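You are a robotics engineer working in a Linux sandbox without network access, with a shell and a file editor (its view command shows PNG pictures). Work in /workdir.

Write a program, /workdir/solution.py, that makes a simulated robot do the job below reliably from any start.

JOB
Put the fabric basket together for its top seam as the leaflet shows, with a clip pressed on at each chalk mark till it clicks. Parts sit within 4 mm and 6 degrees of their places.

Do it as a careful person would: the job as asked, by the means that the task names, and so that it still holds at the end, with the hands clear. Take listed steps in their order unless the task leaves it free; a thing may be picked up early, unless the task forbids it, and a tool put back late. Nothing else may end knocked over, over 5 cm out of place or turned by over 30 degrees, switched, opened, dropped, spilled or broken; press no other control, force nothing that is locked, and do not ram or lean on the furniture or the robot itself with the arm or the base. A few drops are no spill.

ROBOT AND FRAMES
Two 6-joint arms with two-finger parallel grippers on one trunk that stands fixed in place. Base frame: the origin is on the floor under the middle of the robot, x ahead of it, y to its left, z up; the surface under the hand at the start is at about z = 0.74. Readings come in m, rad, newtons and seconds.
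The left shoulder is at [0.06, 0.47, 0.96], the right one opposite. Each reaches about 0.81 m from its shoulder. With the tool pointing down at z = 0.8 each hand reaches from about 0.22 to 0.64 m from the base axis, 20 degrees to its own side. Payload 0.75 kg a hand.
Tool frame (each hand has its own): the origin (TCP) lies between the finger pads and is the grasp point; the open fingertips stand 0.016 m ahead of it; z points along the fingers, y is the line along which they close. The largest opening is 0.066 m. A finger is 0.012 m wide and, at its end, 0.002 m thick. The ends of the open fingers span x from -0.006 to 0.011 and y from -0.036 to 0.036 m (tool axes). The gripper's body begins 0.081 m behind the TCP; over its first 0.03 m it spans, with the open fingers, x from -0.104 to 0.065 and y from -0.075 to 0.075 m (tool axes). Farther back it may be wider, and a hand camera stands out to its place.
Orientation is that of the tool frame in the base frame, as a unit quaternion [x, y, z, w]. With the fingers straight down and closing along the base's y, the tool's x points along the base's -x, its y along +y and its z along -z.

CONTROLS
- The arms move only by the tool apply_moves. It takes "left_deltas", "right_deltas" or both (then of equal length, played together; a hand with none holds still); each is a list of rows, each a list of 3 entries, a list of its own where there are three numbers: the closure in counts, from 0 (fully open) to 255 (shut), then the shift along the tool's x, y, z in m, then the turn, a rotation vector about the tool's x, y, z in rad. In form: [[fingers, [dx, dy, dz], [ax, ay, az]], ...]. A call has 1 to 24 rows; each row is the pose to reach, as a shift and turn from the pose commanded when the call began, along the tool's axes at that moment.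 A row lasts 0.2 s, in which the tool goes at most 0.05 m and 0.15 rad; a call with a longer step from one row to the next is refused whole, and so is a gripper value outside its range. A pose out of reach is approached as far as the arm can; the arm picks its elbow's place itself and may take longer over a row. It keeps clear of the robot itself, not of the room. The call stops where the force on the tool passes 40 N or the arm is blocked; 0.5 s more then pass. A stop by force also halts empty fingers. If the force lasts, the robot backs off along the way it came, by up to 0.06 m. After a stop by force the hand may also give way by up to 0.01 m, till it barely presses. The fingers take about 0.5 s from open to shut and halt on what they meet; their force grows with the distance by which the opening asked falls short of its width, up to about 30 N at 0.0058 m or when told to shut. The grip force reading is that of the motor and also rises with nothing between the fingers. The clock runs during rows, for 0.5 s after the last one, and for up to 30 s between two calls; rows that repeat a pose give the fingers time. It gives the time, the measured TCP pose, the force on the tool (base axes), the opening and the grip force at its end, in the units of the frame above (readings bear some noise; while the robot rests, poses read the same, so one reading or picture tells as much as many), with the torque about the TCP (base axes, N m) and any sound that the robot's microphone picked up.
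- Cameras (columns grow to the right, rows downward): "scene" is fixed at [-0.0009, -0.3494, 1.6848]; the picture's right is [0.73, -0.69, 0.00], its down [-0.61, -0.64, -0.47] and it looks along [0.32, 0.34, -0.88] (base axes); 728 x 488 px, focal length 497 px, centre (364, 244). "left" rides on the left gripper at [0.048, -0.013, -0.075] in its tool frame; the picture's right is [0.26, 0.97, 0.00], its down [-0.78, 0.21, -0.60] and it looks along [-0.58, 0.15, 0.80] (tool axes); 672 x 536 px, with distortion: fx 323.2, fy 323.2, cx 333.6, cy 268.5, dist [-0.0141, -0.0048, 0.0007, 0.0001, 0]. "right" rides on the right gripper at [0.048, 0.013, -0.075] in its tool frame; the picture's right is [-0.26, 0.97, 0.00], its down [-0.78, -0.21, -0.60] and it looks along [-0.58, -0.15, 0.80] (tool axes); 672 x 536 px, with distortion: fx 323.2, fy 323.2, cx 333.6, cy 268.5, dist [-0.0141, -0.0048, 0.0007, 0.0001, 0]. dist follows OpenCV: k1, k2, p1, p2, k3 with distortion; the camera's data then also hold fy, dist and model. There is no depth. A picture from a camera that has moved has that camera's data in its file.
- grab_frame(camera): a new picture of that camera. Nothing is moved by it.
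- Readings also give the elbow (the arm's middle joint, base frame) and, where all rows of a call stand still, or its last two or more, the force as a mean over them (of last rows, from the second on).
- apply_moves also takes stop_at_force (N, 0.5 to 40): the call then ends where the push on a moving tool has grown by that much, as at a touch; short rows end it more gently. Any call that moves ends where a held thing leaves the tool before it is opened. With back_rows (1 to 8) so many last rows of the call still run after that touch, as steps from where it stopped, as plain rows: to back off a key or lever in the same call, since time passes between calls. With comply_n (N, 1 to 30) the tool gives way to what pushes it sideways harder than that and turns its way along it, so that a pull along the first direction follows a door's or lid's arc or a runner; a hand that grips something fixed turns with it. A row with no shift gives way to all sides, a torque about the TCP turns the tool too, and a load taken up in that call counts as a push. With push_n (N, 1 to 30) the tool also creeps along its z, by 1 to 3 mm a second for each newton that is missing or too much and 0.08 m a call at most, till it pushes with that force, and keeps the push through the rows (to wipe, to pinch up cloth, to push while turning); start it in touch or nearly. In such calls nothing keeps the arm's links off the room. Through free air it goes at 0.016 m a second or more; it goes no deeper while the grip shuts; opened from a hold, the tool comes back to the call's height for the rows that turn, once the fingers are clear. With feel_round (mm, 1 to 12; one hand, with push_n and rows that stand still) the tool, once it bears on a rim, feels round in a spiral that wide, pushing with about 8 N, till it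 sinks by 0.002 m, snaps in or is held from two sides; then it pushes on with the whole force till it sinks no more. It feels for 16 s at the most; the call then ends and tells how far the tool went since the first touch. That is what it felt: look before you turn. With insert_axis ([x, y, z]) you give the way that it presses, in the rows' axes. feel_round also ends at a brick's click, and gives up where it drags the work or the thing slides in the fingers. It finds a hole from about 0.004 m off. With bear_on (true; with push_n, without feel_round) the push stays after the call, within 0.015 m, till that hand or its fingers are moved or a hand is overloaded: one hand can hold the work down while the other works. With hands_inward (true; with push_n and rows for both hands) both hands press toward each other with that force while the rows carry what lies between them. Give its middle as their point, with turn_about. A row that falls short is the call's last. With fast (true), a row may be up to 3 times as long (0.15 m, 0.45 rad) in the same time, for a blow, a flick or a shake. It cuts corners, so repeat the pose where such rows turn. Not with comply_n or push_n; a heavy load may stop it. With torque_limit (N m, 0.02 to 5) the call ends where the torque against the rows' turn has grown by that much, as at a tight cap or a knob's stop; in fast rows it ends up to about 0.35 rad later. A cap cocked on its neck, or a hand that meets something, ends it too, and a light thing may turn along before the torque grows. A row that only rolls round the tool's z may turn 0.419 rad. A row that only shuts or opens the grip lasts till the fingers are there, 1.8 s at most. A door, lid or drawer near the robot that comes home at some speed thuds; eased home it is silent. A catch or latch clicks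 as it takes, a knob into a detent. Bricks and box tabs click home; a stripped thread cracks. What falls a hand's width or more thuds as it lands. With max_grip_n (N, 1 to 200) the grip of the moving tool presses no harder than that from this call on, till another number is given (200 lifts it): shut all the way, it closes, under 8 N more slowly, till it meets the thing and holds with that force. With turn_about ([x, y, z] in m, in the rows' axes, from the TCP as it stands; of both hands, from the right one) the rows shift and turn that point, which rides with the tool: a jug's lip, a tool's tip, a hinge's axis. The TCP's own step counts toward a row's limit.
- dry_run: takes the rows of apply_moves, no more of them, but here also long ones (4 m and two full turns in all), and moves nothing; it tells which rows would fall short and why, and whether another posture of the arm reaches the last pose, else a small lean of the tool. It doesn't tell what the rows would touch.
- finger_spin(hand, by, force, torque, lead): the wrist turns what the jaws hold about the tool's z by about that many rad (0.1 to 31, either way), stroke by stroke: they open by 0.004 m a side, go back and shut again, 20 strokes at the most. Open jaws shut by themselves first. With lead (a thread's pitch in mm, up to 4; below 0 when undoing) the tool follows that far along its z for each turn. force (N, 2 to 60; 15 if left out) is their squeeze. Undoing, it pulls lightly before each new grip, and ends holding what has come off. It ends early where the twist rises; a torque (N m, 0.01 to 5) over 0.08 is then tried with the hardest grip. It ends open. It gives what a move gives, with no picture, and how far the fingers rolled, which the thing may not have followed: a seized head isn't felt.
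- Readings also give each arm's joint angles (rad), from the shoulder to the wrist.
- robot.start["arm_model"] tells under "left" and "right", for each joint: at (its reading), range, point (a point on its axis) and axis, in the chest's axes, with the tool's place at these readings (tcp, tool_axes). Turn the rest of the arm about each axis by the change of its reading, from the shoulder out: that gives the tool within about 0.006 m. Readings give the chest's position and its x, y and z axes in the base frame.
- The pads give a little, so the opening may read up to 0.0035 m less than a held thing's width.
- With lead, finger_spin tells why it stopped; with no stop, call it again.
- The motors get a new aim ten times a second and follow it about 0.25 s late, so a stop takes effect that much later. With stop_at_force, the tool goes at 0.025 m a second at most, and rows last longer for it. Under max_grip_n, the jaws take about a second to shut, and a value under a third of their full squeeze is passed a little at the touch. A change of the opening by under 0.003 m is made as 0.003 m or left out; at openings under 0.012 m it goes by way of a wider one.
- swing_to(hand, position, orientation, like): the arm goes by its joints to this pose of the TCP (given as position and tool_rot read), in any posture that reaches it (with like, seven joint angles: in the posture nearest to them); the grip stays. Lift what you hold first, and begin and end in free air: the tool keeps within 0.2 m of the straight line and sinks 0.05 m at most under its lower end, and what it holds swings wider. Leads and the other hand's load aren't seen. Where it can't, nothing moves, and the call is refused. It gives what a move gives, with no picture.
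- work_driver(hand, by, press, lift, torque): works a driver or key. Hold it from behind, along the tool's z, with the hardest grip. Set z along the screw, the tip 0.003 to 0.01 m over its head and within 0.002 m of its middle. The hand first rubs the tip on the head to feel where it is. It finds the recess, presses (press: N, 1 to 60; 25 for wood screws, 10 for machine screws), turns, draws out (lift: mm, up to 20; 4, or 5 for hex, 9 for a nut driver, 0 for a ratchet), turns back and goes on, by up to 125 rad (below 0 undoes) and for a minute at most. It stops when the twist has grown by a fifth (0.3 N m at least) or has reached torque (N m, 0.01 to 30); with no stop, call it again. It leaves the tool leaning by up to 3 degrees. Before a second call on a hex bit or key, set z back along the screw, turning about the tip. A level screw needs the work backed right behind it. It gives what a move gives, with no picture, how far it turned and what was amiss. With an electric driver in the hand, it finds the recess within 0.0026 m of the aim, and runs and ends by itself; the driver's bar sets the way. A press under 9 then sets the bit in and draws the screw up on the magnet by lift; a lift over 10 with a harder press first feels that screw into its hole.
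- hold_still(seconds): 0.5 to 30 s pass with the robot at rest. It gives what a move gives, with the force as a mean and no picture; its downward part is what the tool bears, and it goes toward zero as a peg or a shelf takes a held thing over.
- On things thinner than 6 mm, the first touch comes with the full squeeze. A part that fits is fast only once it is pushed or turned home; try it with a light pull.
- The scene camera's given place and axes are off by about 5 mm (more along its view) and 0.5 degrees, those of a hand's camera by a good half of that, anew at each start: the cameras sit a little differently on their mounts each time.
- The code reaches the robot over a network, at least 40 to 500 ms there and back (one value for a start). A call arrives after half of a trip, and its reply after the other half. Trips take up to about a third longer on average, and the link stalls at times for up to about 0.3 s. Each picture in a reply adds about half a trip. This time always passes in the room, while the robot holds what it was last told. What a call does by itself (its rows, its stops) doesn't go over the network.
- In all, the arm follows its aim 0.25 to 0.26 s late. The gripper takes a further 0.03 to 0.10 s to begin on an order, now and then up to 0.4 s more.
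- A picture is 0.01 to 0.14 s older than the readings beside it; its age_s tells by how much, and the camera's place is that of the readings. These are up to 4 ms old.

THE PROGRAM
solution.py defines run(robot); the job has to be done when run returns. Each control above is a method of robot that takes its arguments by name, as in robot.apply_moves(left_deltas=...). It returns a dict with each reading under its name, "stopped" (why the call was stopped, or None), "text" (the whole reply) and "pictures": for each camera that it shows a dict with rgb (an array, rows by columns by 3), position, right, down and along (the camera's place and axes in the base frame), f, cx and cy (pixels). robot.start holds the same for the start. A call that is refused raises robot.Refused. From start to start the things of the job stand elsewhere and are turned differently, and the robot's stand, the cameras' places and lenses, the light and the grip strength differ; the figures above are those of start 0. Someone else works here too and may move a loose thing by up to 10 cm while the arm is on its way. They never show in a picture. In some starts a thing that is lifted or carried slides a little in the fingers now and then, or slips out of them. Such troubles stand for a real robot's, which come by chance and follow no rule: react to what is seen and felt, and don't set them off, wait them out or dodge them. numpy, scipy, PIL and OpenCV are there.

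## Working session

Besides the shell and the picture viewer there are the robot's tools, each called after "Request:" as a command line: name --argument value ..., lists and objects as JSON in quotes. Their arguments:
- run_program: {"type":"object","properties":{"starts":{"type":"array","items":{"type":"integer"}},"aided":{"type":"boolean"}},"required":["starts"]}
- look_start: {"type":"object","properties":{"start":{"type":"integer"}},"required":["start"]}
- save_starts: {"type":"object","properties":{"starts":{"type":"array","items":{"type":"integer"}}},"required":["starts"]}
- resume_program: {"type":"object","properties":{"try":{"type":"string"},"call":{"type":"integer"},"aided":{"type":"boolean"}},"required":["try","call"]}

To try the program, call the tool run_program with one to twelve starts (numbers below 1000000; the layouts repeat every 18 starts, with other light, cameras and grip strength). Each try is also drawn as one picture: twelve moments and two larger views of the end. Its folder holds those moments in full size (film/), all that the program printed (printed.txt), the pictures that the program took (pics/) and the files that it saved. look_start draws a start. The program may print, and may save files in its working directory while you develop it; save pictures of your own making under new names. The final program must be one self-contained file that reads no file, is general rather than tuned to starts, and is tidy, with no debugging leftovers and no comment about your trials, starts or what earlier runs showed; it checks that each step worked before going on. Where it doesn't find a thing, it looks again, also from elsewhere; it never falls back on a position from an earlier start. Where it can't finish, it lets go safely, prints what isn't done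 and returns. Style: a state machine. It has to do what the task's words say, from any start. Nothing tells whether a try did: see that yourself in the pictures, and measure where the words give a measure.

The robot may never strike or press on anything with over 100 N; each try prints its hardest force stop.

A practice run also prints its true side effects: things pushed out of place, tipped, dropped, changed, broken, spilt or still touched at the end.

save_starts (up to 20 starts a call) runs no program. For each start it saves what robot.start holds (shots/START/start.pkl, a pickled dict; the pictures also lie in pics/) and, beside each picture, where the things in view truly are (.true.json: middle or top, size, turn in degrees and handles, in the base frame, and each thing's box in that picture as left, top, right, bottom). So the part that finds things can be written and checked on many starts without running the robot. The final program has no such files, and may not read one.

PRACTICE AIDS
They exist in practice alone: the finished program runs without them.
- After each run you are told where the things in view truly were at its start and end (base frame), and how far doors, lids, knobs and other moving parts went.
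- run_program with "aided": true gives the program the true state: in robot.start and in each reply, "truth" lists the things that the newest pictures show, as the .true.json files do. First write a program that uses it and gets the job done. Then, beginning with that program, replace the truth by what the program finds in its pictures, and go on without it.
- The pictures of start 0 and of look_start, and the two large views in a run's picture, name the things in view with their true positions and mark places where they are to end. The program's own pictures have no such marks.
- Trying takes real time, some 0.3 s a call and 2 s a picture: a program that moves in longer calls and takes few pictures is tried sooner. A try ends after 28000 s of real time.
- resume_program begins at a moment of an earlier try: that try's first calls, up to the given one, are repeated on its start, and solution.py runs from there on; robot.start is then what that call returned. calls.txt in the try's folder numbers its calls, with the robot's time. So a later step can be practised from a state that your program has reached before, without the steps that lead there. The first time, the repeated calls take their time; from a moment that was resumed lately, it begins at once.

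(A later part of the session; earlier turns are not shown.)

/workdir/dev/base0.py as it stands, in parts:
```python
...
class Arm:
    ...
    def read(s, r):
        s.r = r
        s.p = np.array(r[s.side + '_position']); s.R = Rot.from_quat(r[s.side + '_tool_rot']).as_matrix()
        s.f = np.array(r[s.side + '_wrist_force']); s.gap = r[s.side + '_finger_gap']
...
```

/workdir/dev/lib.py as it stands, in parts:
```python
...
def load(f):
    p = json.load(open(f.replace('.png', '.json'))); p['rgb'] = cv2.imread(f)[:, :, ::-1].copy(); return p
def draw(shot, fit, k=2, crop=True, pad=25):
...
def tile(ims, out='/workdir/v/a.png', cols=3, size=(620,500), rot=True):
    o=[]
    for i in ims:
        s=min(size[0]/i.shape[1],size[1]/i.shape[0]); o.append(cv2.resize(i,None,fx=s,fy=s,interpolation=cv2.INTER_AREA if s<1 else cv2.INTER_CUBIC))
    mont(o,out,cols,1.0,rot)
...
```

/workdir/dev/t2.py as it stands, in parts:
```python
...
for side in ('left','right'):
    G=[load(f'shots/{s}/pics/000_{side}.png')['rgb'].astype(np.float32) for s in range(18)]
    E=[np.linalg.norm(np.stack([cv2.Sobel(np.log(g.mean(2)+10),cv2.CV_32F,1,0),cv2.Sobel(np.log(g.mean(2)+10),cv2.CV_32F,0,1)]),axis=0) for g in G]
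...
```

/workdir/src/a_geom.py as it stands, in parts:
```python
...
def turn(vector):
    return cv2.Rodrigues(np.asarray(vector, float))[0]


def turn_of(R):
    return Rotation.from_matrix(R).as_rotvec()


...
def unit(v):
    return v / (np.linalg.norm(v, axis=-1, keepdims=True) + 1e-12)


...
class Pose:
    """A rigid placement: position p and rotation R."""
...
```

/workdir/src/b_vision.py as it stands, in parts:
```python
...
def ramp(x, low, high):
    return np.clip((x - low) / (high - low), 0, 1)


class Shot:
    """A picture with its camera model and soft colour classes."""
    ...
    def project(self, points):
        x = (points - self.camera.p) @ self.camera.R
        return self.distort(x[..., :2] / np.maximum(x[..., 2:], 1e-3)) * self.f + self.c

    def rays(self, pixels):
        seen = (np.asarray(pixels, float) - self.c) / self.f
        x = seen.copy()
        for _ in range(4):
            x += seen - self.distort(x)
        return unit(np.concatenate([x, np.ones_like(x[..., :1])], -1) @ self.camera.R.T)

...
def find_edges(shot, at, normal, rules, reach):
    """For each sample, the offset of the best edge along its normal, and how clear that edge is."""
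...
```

View /workdir/v/a.png

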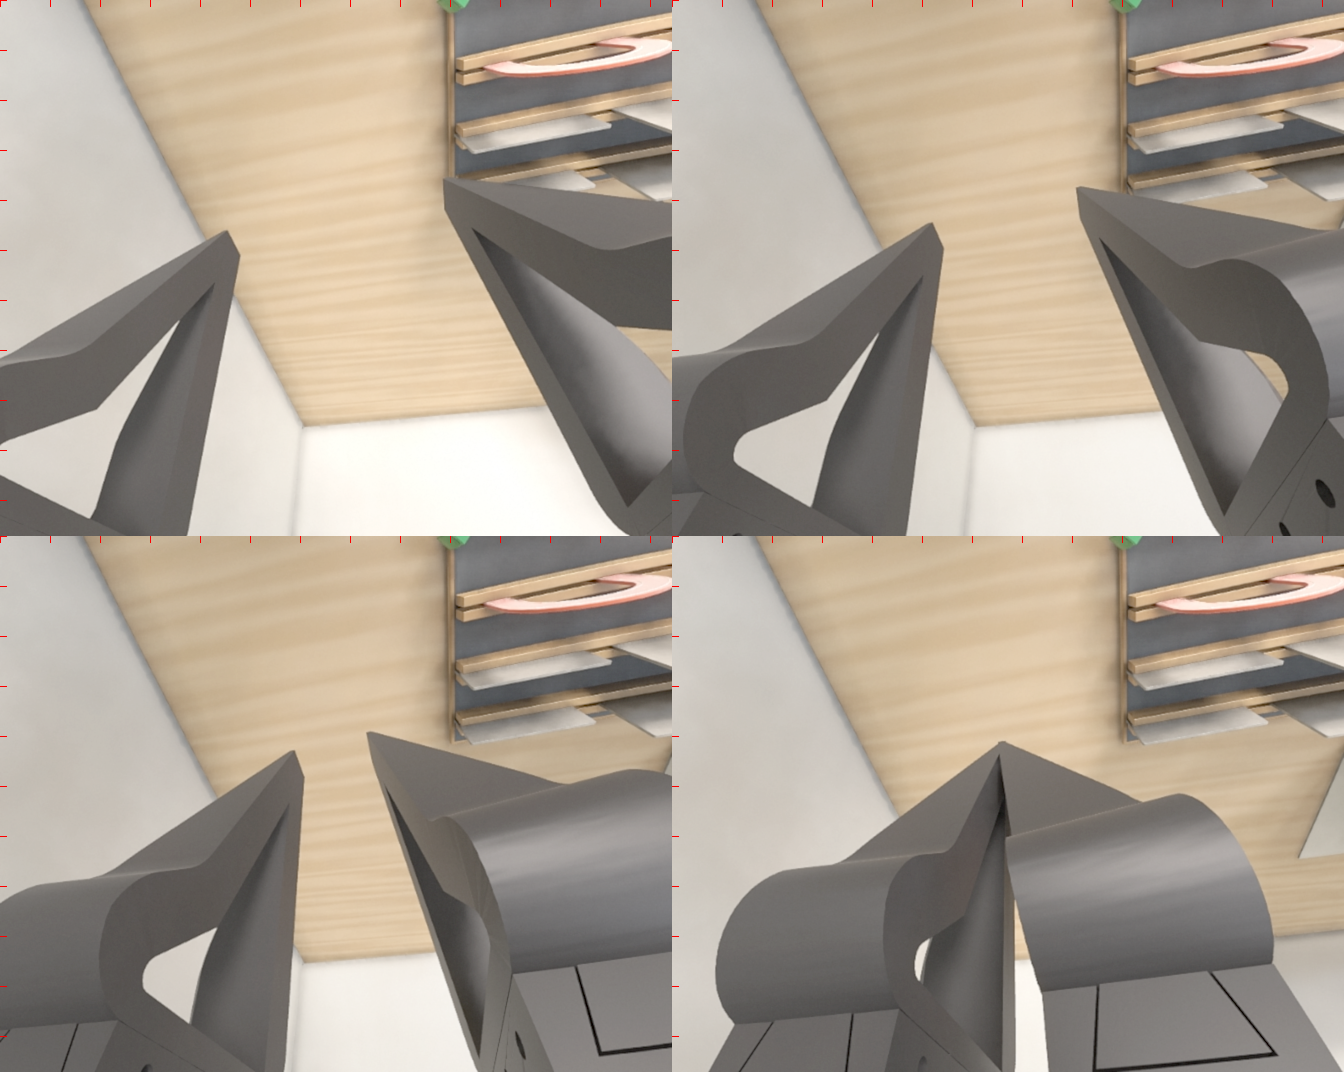

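```bash
cd /workdir; cat > dev/t3.py <<'EOF'
exec(open('/workdir/dev/lib.py').read())
from scipy.optimize import least_squares
def nominal(side):
    s=1 if side=='right' else -1
    R=np.array([[-0.2565*s,0.9665,0.001],[-0.7763,-0.206*s,-0.5957],[-0.5759,-0.153*s,0.803]]).T
    u,_,v=np.linalg.svd(R); return Pose([0.0483,0.0127*s,-0.0748],u@v)
log=pickle.load(open('runs/007_start0/log.pkl','rb'))
F=[l for l in log if l['tag']=='finger' and l['side']=='right']
sh=Shot(F[0]['pic'],nominal('right'))
def tri(obs):
    A=np.zeros((3,3));b=np.zeros(3)
    for (u,v),gap,s in obs:
        d=sh.rays([u,v]); o=sh.camera.p-[0,s*gap/2,0]; P=np.eye(3)-np.outer(d,d);A+=P;b+=P@o
    return np.linalg.solve(A,b)*1000
G=[.066,.044,.022,0]
print('tip-',tri([(p,g,-1) for p,g in zip([(227,231),(260,223),(294,214)],G)]))
print('back-',tri([(p,g,-1) for p,g in zip([(240,255),(272,249),(305,241)],G)]))
print('tip+',tri([(p,g,1) for p,g in zip([(444,178),(405,187),(367,196)],G)]))
print('back+',tri([(p,g,1) for p,g in zip([(445,209),(408,218),(371,222)],G)]))
def line(obs):
    N=[];c=[]
    for (a,b),gap,s in obs:
        n=unit(np.cross(sh.rays(a),sh.rays(b)));o=sh.camera.p-[0,s*gap/2,0];N.append(n);c.append(n@o)
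    N=np.array(N);c=np.array(c)
    return [np.r_[np.linalg.lstsq(N[:,:2],c-N[:,2]*z,rcond=None)[0],z]*1000 for z in (0.016,-0.03)]
print('B-',line([(p,g,-1) for p,g in zip([((240,255),(188,535)),((272,249),(235,535)),((305,241),(286,520))],G)]))
print('B+',line([(p,g,1) for p,g in zip([((445,209),(600,495)),((408,218),(540,510)),((371,222),(475,520))],G)]))
print('C-',line([(p,g,-1) for p,g in zip([((224,233),(5,355)),((257,225),(65,345)),((290,217),(120,337)),((326,208),(175,326))],G)]))
print('C+',line([(p,g,1) for p,g in zip([((448,178),(671,203)),((409,187),(640,230)),((371,196),(565,249)),((334,206),(470,266))],G)]))
EOF
python3 dev/t3.py
```

```text
tip- [ 8.07  0.88 12.45]
back- [-1.01  1.45 11.39]
tip+ [ 7.92  1.16 13.02]
back+ [-1.03  0.62 11.97]
B- [array([ 1.28,  2.22, 16.  ]), array([-17.03,  -3.23, -30.  ])]
B+ [array([-0.72,  0.41, 16.  ]), array([-17.23,   5.52, -30.  ])]
C- [array([ 6.64,  0.47, 16.  ]), array([ 18.18, -12.91, -30.  ])]
C+ [array([ 7.3 ,  0.34, 16.  ]), array([ 16.6 ,  20.12, -30.  ])]
```

```bash
cd /workdir; cat > dev/t4.py <<'EOF'
exec(open('/workdir/dev/lib.py').read())
from scipy.optimize import least_squares
def nominal(side):
    s=1 if side=='right' else -1
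    R=np.array([[-0.2565*s,0.9665,0.001],[-0.7763,-0.206*s,-0.5957],[-0.5759,-0.153*s,0.803]]).T
    u,_,v=np.linalg.svd(R); return Pose([0.0483,0.0127*s,-0.0748],u@v)
data=[]
for s in range(18):
    for side in ('left','right'): data.append(((s,side),0.066,load(f'shots/{s}/pics/000_{side}.png')))
for s in (0,3,10,14):
    for l in pickle.load(open(f'runs/007_start{s}/log.pkl','rb')):
        if l['tag']=='finger': data.append(((s,l['side']),l['gap'],l['pic']))
keys=sorted({d[0] for d in data}); shots=[Shot(d[2],nominal(d[0][1])) for d in data]
# A: x0,y0,z0,x1,y1,z1 ; B: x,y at z=10, x,y at z=-30 ; C: x,y at z=11, x,y at z=-12
m0=np.array([8,1,12.7,-1,1,11.7, -2,1,-17,1, 8.5,2.5,13.5,10.])
def lines(m,gap,s):
    L=[([m[0],m[1],m[2]],[m[3],m[4],m[5]],0.25,0.75,5),([m[6],m[7],10],[m[8],m[9],-30],0.03,1,20),([m[10],m[11],11],[m[12],m[13],-12],0.05,0.95,20)]
    out=[]
    for k,(a,b,t0,t1,n) in enumerate(L):
        if gap<0.03 and k<2: continue
        a,b=[(np.array(x)*[1,s,1]/1000+[0,s*gap/2,0]) for x in (a,b)]
        out.append((k,a+np.linspace(t0,t1,n)[:,None]*(b-a),b-a))
    return out
def setcam(sh,key,c): sh.camera=Pose(nominal(key[1]).p+c[:3]/1000,turn(rad(c[3:]))@nominal(key[1]).R)
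C={k:np.zeros(6) for k in keys}; m=m0.copy()
def observe(reach):
    O=[]
    for (key,gap,_),sh in zip(data,shots):
        setcam(sh,key,C[key]); o=[]
        for s in (-1,1):
            inside=sh.project(np.array([0.002,s*(gap/2+0.003),-0.005]))
            for k,P,d in lines(m,gap,s):
                at=sh.project(P); n=unit((sh.project(P+1e-3*d)-at)[:,::-1]*[1,-1]); n*=np.sign(((at-inside)*n).sum(1).mean())
                off,cl=find_edges(sh,at,n,[('light',-1)]*len(at),reach)
                o.append((at+off[:,None]*n,n,ramp(cl,0.05,0.3)))
        O.append([np.concatenate(x) for x in zip(*o)])
    return O
def res1(i,m,c,O):
    key,gap,_=data[i]; sh=shots[i]; setcam(sh,key,c)
    P=np.vstack([P for s in (-1,1) for _,P,_ in lines(m,gap,s)]); g,n,w=O[i]
    return ((sh.project(P)-g)*n).sum(1)*w
from scipy.sparse import lil_matrix
for reach in (16,8,4,2):
    O=observe(reach)
    def res(x):
        mm=x[:14]; cc=x[14:].reshape(-1,6)
        return np.concatenate([res1(i,mm,cc[keys.index(data[i][0])],O) for i in range(len(data))]+[(cc/[3,3,3,.3,.3,.3]).ravel()*0.5])
    x0=np.r_[m,np.concatenate([C[k] for k in keys])]
    S=lil_matrix((len(res(x0)),len(x0))); r=0
    for i in range(len(data)):
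        n=len(O[i][0]); j=14+6*keys.index(data[i][0]); S[r:r+n,:14]=1; S[r:r+n,j:j+6]=1; r+=n
    for j in range(len(keys)*6): S[r+j,14+j]=1
    sol=least_squares(res,x0,loss='cauchy',f_scale=max(reach/5,0.5),jac_sparsity=S,max_nfev=25,x_scale='jac')
    m=sol.x[:14]; C={k:sol.x[14+6*i:20+6*i] for i,k in enumerate(keys)}
    print(reach,m,'med',np.median(np.abs(sol.fun[sol.fun!=0])))
A=np.array([C[k] for k in keys]); print('mean',A.mean(0),'std',A.std(0)); print(A[:8]); print(A[0::2].mean(0),A[1::2].mean(0))
pickle.dump((m,C),open('dev/finger.pkl','wb'))
EOF
python3 dev/t4.py
```

```text
16 [ -0.08   0.    14.4   -8.93  -0.03  13.13  -3.54   0.52 -14.1    2.53   8.66   2.52  13.65  11.15] med 0.7266705131509461
8 [ -4.64  -0.88  13.05  34.48   0.61  11.62  -3.33   0.28 -14.53   2.73   8.71   2.    13.78  11.25] med 0.39323322997770677
4 [ -6.21  -0.71  13.35  33.67   0.81  12.5   -3.18   0.19 -14.84   2.87   8.76   1.65  13.78  11.14] med 0.28037047953344174
2 [ -6.89  -0.69  13.49  32.62   0.95  12.97  -3.1    0.15 -15.03   2.96   8.83   1.45  13.78  11.12] med 0.22486838646103055
mean [-0.6  -0.08 -0.22  0.03 -0.2  -0.22] std [1.71 0.88 3.47 0.43 0.61 0.56]
[[ 0.98 -0.61 -6.78  0.18  0.06  0.17]
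 [-0.06 -0.66  0.81  0.07 -0.06  0.01]
 [-0.93 -0.03  6.01  0.4  -0.88  0.01]
 [-0.92  0.15  2.18 -0.58 -0.81 -0.81]
 [-1.77  0.37  0.25  0.05 -0.87 -0.2 ]
 [-2.23 -0.01 -1.51 -0.49 -0.92  0.04]
 [-0.52  1.76  3.78 -0.58 -0.11 -0.74]
 [ 1.27 -1.33 -3.35  0.65  0.29  0.57]]
[-0.29  0.32 -0.18  0.14 -0.02 -0.53] [-0.91 -0.47 -0.27 -0.08 -0.39  0.1 ]
```

```bash
cd /workdir; python3 - <<'EOF'
s=open('dev/t4.py').read()
s=s.replace("L=[([m[0],m[1],m[2]],[m[3],m[4],m[5]],0.25,0.75,5)","L=[([8,m[1],m[2]],[-1.5,m[4],m[5]],0.25,0.75,5)")
s=s.replace("-2,1,-17,1, 8.5,2.5,13.5,10.]","-3,0.2,-15,2.9, 8.8,1.5,13.8,11.1]").replace("(16,8,4,2)","(18,14,8,4,2)")
s+='''
ims=[]
for i in (1,5,8,16,17,36+2,36+7,36+12):
    key,gap,_=data[i]; sh=shots[i]; setcam(sh,key,C[key]); P=np.vstack([P for s in (-1,1) for _,P,_ in lines(m,gap,s)])
    f=Fit(None); r=res1(i,m,C[key],O); f.debug=(sh.project(P),None,(np.abs(r)<0.7)&(O[i][2]>0.3)); ims.append(draw(sh,f,pad=10))
tile(ims,cols=4,size=(470,330),rot=False)
'''
open('dev/t4.py','w').write(s)
EOF
python3 dev/t4.py
```

```text
18 [  8.59  -0.09  14.98  -1.     0.01  13.45  -2.92   0.26 -15.08   3.14   8.92   1.85  13.84  11.41] med 0.8591419757060521
14 [ 11.43  -0.02  13.9   -1.    -0.41  12.96  -2.73   0.14 -15.17   3.25   9.08   1.42  13.81  11.61] med 0.43817677646765685
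8 [ 11.26   0.04  13.97  -1.    -0.33  13.02  -2.72   0.12 -15.3    3.3    9.08   1.36  13.87  11.5 ] med 0.32185748044941953
4 [ 11.03   0.09  13.99  -1.    -0.27  13.05  -2.75   0.13 -15.41   3.34   9.09   1.31  13.89  11.37] med 0.24403636381534188
2 [ 11.19   0.11  14.03  -1.    -0.23  13.11  -2.78   0.14 -15.47   3.36   9.1    1.26  13.91  11.27] med 0.20287943980781964
mean [-0.48 -0.09 -0.97  0.   -0.24 -0.24] std [1.69 0.86 3.31 0.42 0.58 0.64]
[[ 1.15 -1.04 -7.11 -0.    0.14  0.07]
 [ 0.25 -0.52  0.51  0.09 -0.07  0.04]
 [-0.97 -0.27  4.98  0.52 -0.73 -0.2 ]
 [-1.5   0.89 -4.85 -0.72 -1.15 -0.29]
 [-1.68  0.33 -0.08  0.08 -0.74 -0.21]
 [-1.78  0.24 -1.63 -0.4  -1.09  0.09]
 [-0.35  1.47  3.45 -0.63 -0.04 -0.88]
 [ 1.51 -1.23 -3.78  0.64  0.35  0.61]]
[-0.14  0.1  -0.62  0.09 -0.13 -0.66] [-0.82 -0.28 -1.31 -0.09 -0.34  0.18]
```

View /workdir/v/a.png

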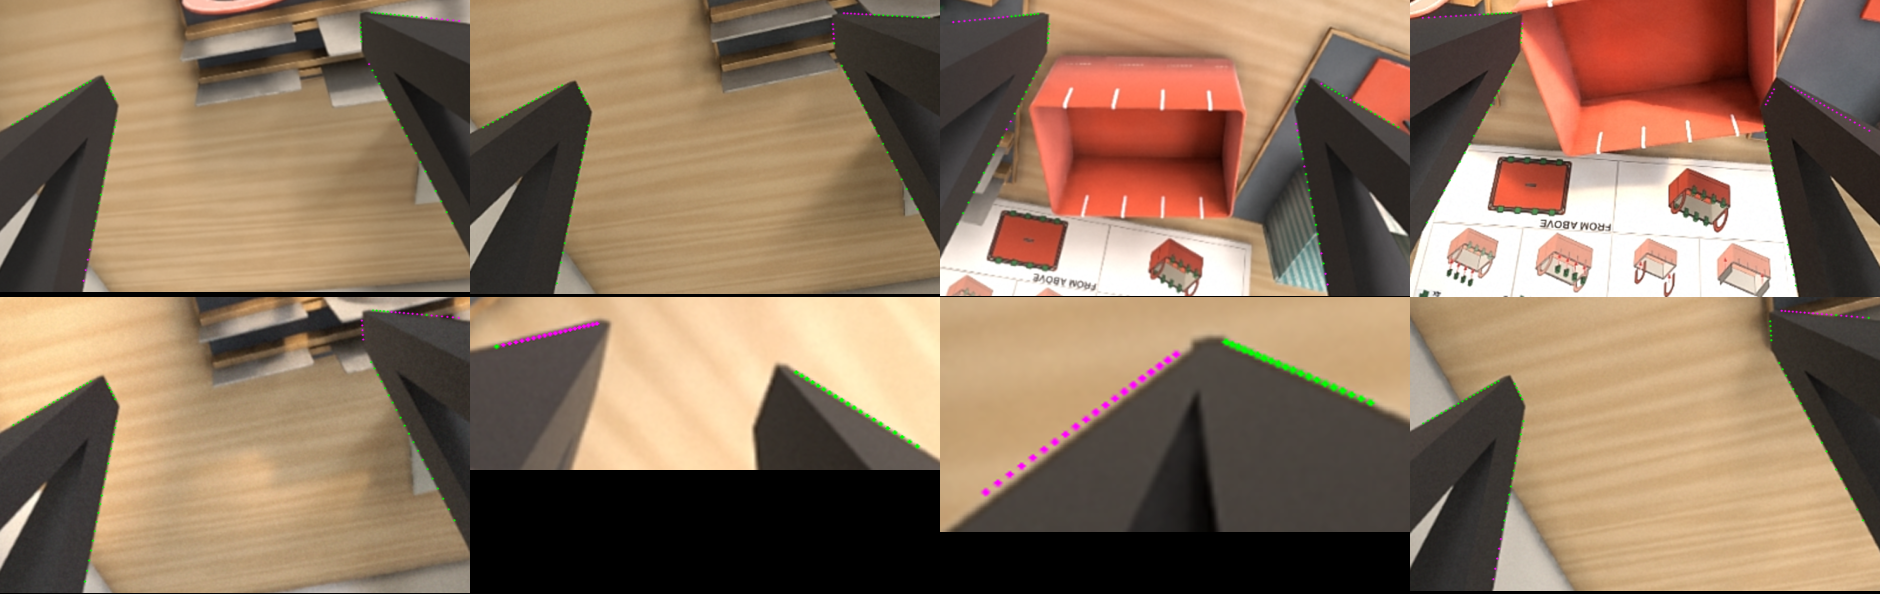

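```bash
cd /workdir; python3 - <<'EOF'
s=open('dev/t4.py').read()
s=s.replace("m0=np.array([8,1,12.7,-1,1,11.7, -3,0.2,-15,2.9, 8.8,1.5,13.8,11.1])","m0=np.r_[np.tile([8,0,14,-1,-0.2,13.1, -2.8,0.14,-15.4,3.3, 9.1,1.3,13.9,11.3],4),1.0]; NM=57")
s=s.replace("def lines(m,gap,s):\n","def lines(m,gap,s,side):\n    gap=gap*m[56]; k=2*(side=='right')+(s>0); m=m[14*k:14*k+14]\n")
s=s.replace("lines(m,gap,s):","lines(m,gap,s,key[1]):").replace("lines(m,gap,s)]","lines(m,gap,s,key[1])]")
s=s.replace("x[:14]","x[:NM]").replace("x[14:]","x[NM:]").replace("j=14+6","j=NM+6").replace(",:14]=1",",:NM]=1").replace("S[r+j,14+j]","S[r+j,NM+j]").replace("sol.x[14+6*i:20+6*i]","sol.x[NM+6*i:NM+6+6*i]")
s=s.replace("*0.5])","*0.5,(mm-m0)*0.3])").replace("    sol=least","    S[-NM:,:NM]=1\n    sol=least").replace("print(reach,m,","print(reach,m[:56].reshape(4,14) if reach==2 else '',m[56],").replace("if gap<0.03 and k<2","if gap<0.012 and k<2")
open('dev/t4.py','w').write(s)
EOF
python3 dev/t4.py
```

```text
18  1.0004463520526283 med 0.7825046101096553
14  0.9980652341784411 med 0.4806386387021783
8  0.9970772304289925 med 0.34560455793776435
4  0.9968261141628343 med 0.2531557088996143
2 [[  7.95   0.25  13.2   -1.     0.03  13.34  -3.1    0.55 -16.61   4.25   9.7    0.63  14.45  10.86]
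 [  8.     0.03  13.91  -1.    -0.2   13.24  -2.66   0.08 -15.57   3.4    9.17   0.48  14.    10.97]
 [  8.    -0.04  13.63  -1.    -0.29  12.96  -2.83   0.24 -15.77   3.28   9.32   0.54  14.06  10.48]
 [  8.     0.05  14.06  -1.    -0.14  13.65  -3.72   0.54 -17.16   4.43   9.55   0.96  14.32  11.15]] 0.9965768624489304 med 0.20958061938461203
mean [-0.37 -0.03 -1.08  0.08 -0.24 -0.23] std [1.75 0.83 3.1  0.43 0.61 0.48]
[[ 1.39 -0.88 -7.46  0.09  0.15  0.33]
 [ 0.23 -0.31  0.8   0.34 -0.   -0.16]
 [-0.89 -0.38  4.15  0.47 -0.71 -0.03]
 [-1.35  1.14 -4.44 -0.46 -1.18 -0.48]
 [-1.34  0.31  0.02  0.02 -0.85  0.01]
 [-1.83  0.39 -1.36 -0.19 -0.97 -0.11]
 [-0.14  1.28  3.19 -0.7  -0.09 -0.82]
 [ 1.57 -1.   -3.46  0.89  0.35  0.43]]
[ 0.07  0.04 -1.2   0.02 -0.19 -0.44] [-0.8  -0.1  -0.96  0.14 -0.29 -0.02]
```

```bash
cd /workdir; cat > src/d_hand.py <<'EOF'


# ---------------------------------------------------------------- the hand as its camera sees it

def camera_mount(side):
    s = 1 if side == 'right' else -1
    u, _, v = np.linalg.svd(np.array([[-0.2565 * s, 0.9665, 0.001], [-0.7763, -0.206 * s, -0.5957],
                                      [-0.5759, -0.153 * s, 0.803]]).T)
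    return Pose([0.0483, 0.0127 * s, -0.0748], u @ v)


# A finger in mm of the tool frame, y counted outward from its pad: hulls, then three straight edges.
FINGER_HULLS = (
    [(9, 0, 14), (-2, 0, 14), (9, 1.5, 14), (-2, 1.5, 14), (14.5, 12, -14), (14.5, 1, -14), (-22, 4, -48), (-22, 20, -48)],
    [(x, y, z) for y in (2, 27) for x, z in ((14, -14), (20, -17), (23.5, -22), (24.5, -30), (24, -60), (-18, -60))])
FINGER_EDGES = (((6.5, 0, 13.6), (0.5, -0.15, 13.3), 5), ((-3.4, 0.4, 9), (-16.3, 3.8, -30), 20),
                ((9.6, 1.1, 10), (14, 10.3, -11), 20))


def hide_fingers(shot, tool, gap, margin=5):
    mask = np.zeros((shot.h, shot.w), np.uint8)
    for s in (-1, 1):
        for hull in FINGER_HULLS:
            at = shot.project(tool(np.array(hull) * [1, s, 1] / 1000 + [0, s * gap / 2, 0]))
            cv2.fillConvexPoly(mask, cv2.convexHull(np.round(at).astype(np.int32)), 1)
    mask = cv2.dilate(mask, cv2.getStructuringElement(cv2.MORPH_ELLIPSE, (2 * margin + 1,) * 2))
    mask[:2] = mask[-2:] = mask[:, :2] = mask[:, -2:] = 1
    shot.free = (1 - mask).astype(np.float32)


def find_mount(picture, side, gap):
    """Where the camera sits on the hand, from the edges of the open fingers. Gives pose and share."""
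    shot, nominal = Shot(picture), camera_mount(side)
    P, T, inner = [], [], []
    for s in (-1, 1):
        for a, b, n in FINGER_EDGES:
            line = np.linspace(a, b, n) * [1, s, 1] / 1000 + [0, s * gap / 2, 0]
            P.append(line)
            T.append(np.tile(line[-1] - line[0], (n, 1)))
            inner.append(np.tile([0.002, s * (gap / 2 + 0.003), -0.005], (n, 1)))
    P, T, inner = np.vstack(P), np.vstack(T), np.vstack(inner)
    spread = np.array([0.002, 0.002, 0.003, 0.007, 0.007, 0.007])
    x = np.zeros(6)

    def seen(x, points=P):
        shot.camera = Pose(nominal.p + x[:3], turn(x[3:]) @ nominal.R)
        return shot.project(points)

    for reach in (22, 14, 8, 4, 2):
        at = seen(x)
        normal = unit((seen(x, P + 0.01 * T) - at)[:, ::-1] * [1, -1])
        normal *= np.sign(((at - seen(x, inner)) * normal).sum(1))[:, None]
        offset, clear = find_edges(shot, at, normal, [('light', -1)] * len(P), reach)
        goal = at + offset[:, None] * normal
        for width in np.geomspace(reach, max(0.2 * reach, 0.7), 5):
            miss = ((goal - seen(x)) * normal).sum(1)
            J = np.stack([((seen(x + 1e-6 * e) - seen(x)) * normal).sum(1) / 1e-6 for e in np.eye(6)], 1)
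            weight = ramp(clear, 0.05, 0.3) / (1 + (miss / width) ** 2) / (1 + width) ** 2
            x = x + np.linalg.solve(J.T @ (J * weight[:, None]) + np.diag(spread ** -2),
                                    J.T @ (weight * miss) - x / spread ** 2)
    seen(x)
    return shot.camera, np.mean((np.abs(miss) < 1.5) & (clear > 0.1))
EOF
cat > dev/t5.py <<'EOF'
exec(open('/workdir/dev/lib.py').read())
ims=[];mount={}
for s in (0,3,10,14):
    log=pickle.load(open(f'runs/007_start{s}/log.pkl','rb'))
    for side in ('left','right'):
        N=camera_mount(side); X=[]
        for l in log:
            if l['side']==side and l['gap']>0.06:
                C,share=find_mount(l['pic'],side,l['gap']); X.append(np.r_[(C.p-N.p)*1000,np.degrees(turn_of(C.R@N.R.T)),share])
                mount.setdefault((s,side),C)
        X=np.array(X); print(s,side,X[0],np.median(X,0),X.std(0))
    for l in log[:8]:
        if s==0 and l['gap'] in (0.066,0.022,0):
            sh=Shot(l['pic'],mount[s,l['side']]); hide_fingers(sh,Pose(),l['gap'])
            im=sh.rgb[:,:,::-1].astype(np.uint8).copy(); cs,_=cv2.findContours((sh.free>0.5).astype(np.uint8),cv2.RETR_LIST,cv2.CHAIN_APPROX_NONE); cv2.drawContours(im,cs,-1,(0,255,0),1); ims.append(im)
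pickle.dump(mount and {k:(v.p,v.R) for k,v in mount.items()},open('dev/mount.pkl','wb'))
tile(ims,cols=3,size=(470,380),rot=False)
EOF
python3 dev/t5.py
```

```text
0 left [ 1.52 -1.25 -6.67 -0.07 -0.07  0.05  0.8 ] [ 1.49 -1.34 -6.6  -0.09 -0.09  0.    0.78] [1.53 0.9  3.62 0.09 0.03 0.09 0.11]
0 right [ 0.45 -0.58  0.46  0.02 -0.11  0.01  0.84] [ 0.55 -0.64  0.46  0.02 -0.14 -0.04  0.83] [0.05 0.04 0.09 0.03 0.03 0.03 0.09]
3 left [ 0.1   2.89  3.32 -0.06 -0.05 -0.19  0.84] [ 0.1   2.83  3.31 -0.08 -0.06 -0.21  0.82] [1.31 0.48 2.78 0.09 0.03 0.13 0.1 ]
3 right [ 2.27 -2.36 -3.68  0.12  0.    0.18  0.86] [ 2.37 -2.34 -3.67  0.13 -0.04  0.18  0.83] [0.07 0.05 0.15 0.02 0.04 0.03 0.08]
10 left [-2.4   0.12  1.22 -0.14 -0.13  0.11  0.97] [-2.46  0.1   1.34 -0.16 -0.13  0.11  0.93] [0.03 0.06 0.13 0.03 0.03 0.03 0.15]
10 right [ 0.88 -2.23 -4.33  0.22 -0.2   0.25  1.  ] [ 0.88 -2.32 -4.32  0.21 -0.19  0.21  0.89] [0.04 0.05 0.11 0.02 0.03 0.03 0.08]
14 left [-2.27  1.59 -1.56 -0.03 -0.16 -0.26  0.99] [-2.31  1.69 -1.43 -0.01 -0.16 -0.22  0.83] [0.05 0.06 0.08 0.02 0.05 0.03 0.09]
14 right [-2.71 -2.15  2.35 -0.02 -0.13  0.46  0.91] [-2.71 -2.29  2.33 -0.05 -0.08  0.39  0.82] [0.03 0.09 0.08 0.02 0.03 0.06 0.09]
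```

View /workdir/v/a.png

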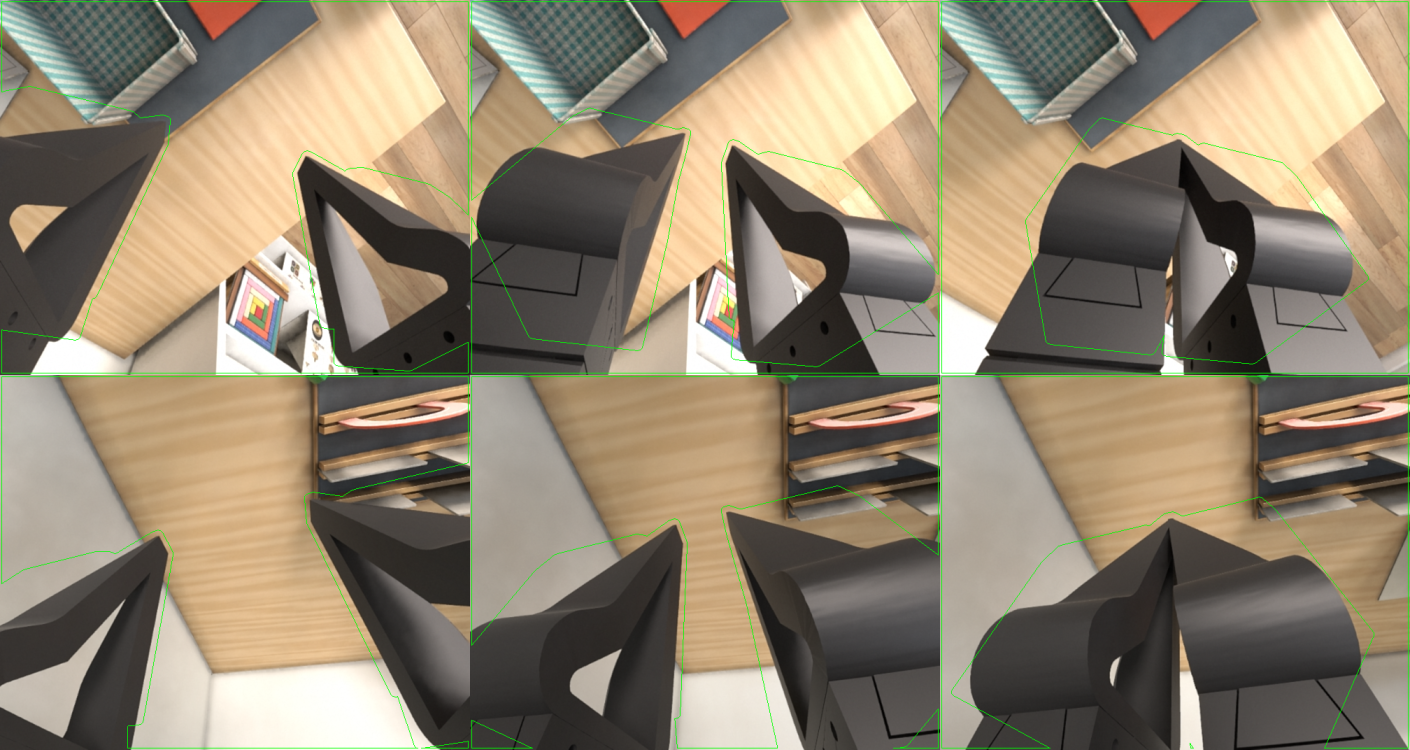

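```bash
cd /workdir; python3 - <<'EOF'
exec(open('/workdir/dev/lib.py').read())
mount={k:Pose(*v) for k,v in pickle.load(open('dev/mount.pkl','rb')).items()}
log=pickle.load(open('runs/007_start0/log.pkl','rb'))
F=[l for l in log if l['tag']=='finger' and l['side']=='right']
sh=Shot(F[0]['pic'],mount[0,'right'])
def tri(obs):
    A=np.zeros((3,3));b=np.zeros(3)
    for (u,v),gap,s in obs:
        d=sh.rays([u,v]); o=sh.camera.p-[0,s*gap/2,0]; P=np.eye(3)-np.outer(d,d);A+=P;b+=P@o
    return np.linalg.solve(A,b)*1000
print('cyl near top',tri([((335,300),0,1),((440,282),.022,1),((555,260),.044,1)]))
print('cyl far top',tri([((510,258),0,1),((635,233),.022,1)]))
print('cyl far top-',tri([((118,333),0,-1),((42,347),.022,-1)]))
print('base near',tri([((371,456),0,1),((512,437),.022,1),((655,420),.044,1)]))
for p in ((600,428),(590,340),(560,290)):
    d=sh.rays(p); print(p,(sh.camera.p+d*(0.027-sh.camera.p[1])/d[1])*1000)
for p in ((62,487),(45,440),(60,380),(0,535)):
    d=sh.rays(p); print(p,(sh.camera.p+d*(-0.027-sh.camera.p[1])/d[1])*1000)
EOF
```

```text
cyl near top [ 25.97   6.3  -48.84]
cyl far top [ 27.51  23.87 -49.24]
cyl far top- [ 27.93 -19.23 -49.  ]
base near [ 19.78   7.9  -61.96]
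(600, 428) [ 17.03  27.   -60.89]
(590, 340) [ 24.06  27.   -57.13]
(560, 290) [ 25.35  27.   -52.4 ]
(62, 487) [ 17.71 -27.   -60.89]
(45, 440) [ 22.65 -27.   -58.05]
(60, 380) [ 25.42 -27.   -52.41]
(0, 535) [ 21.13 -27.   -66.18]
```

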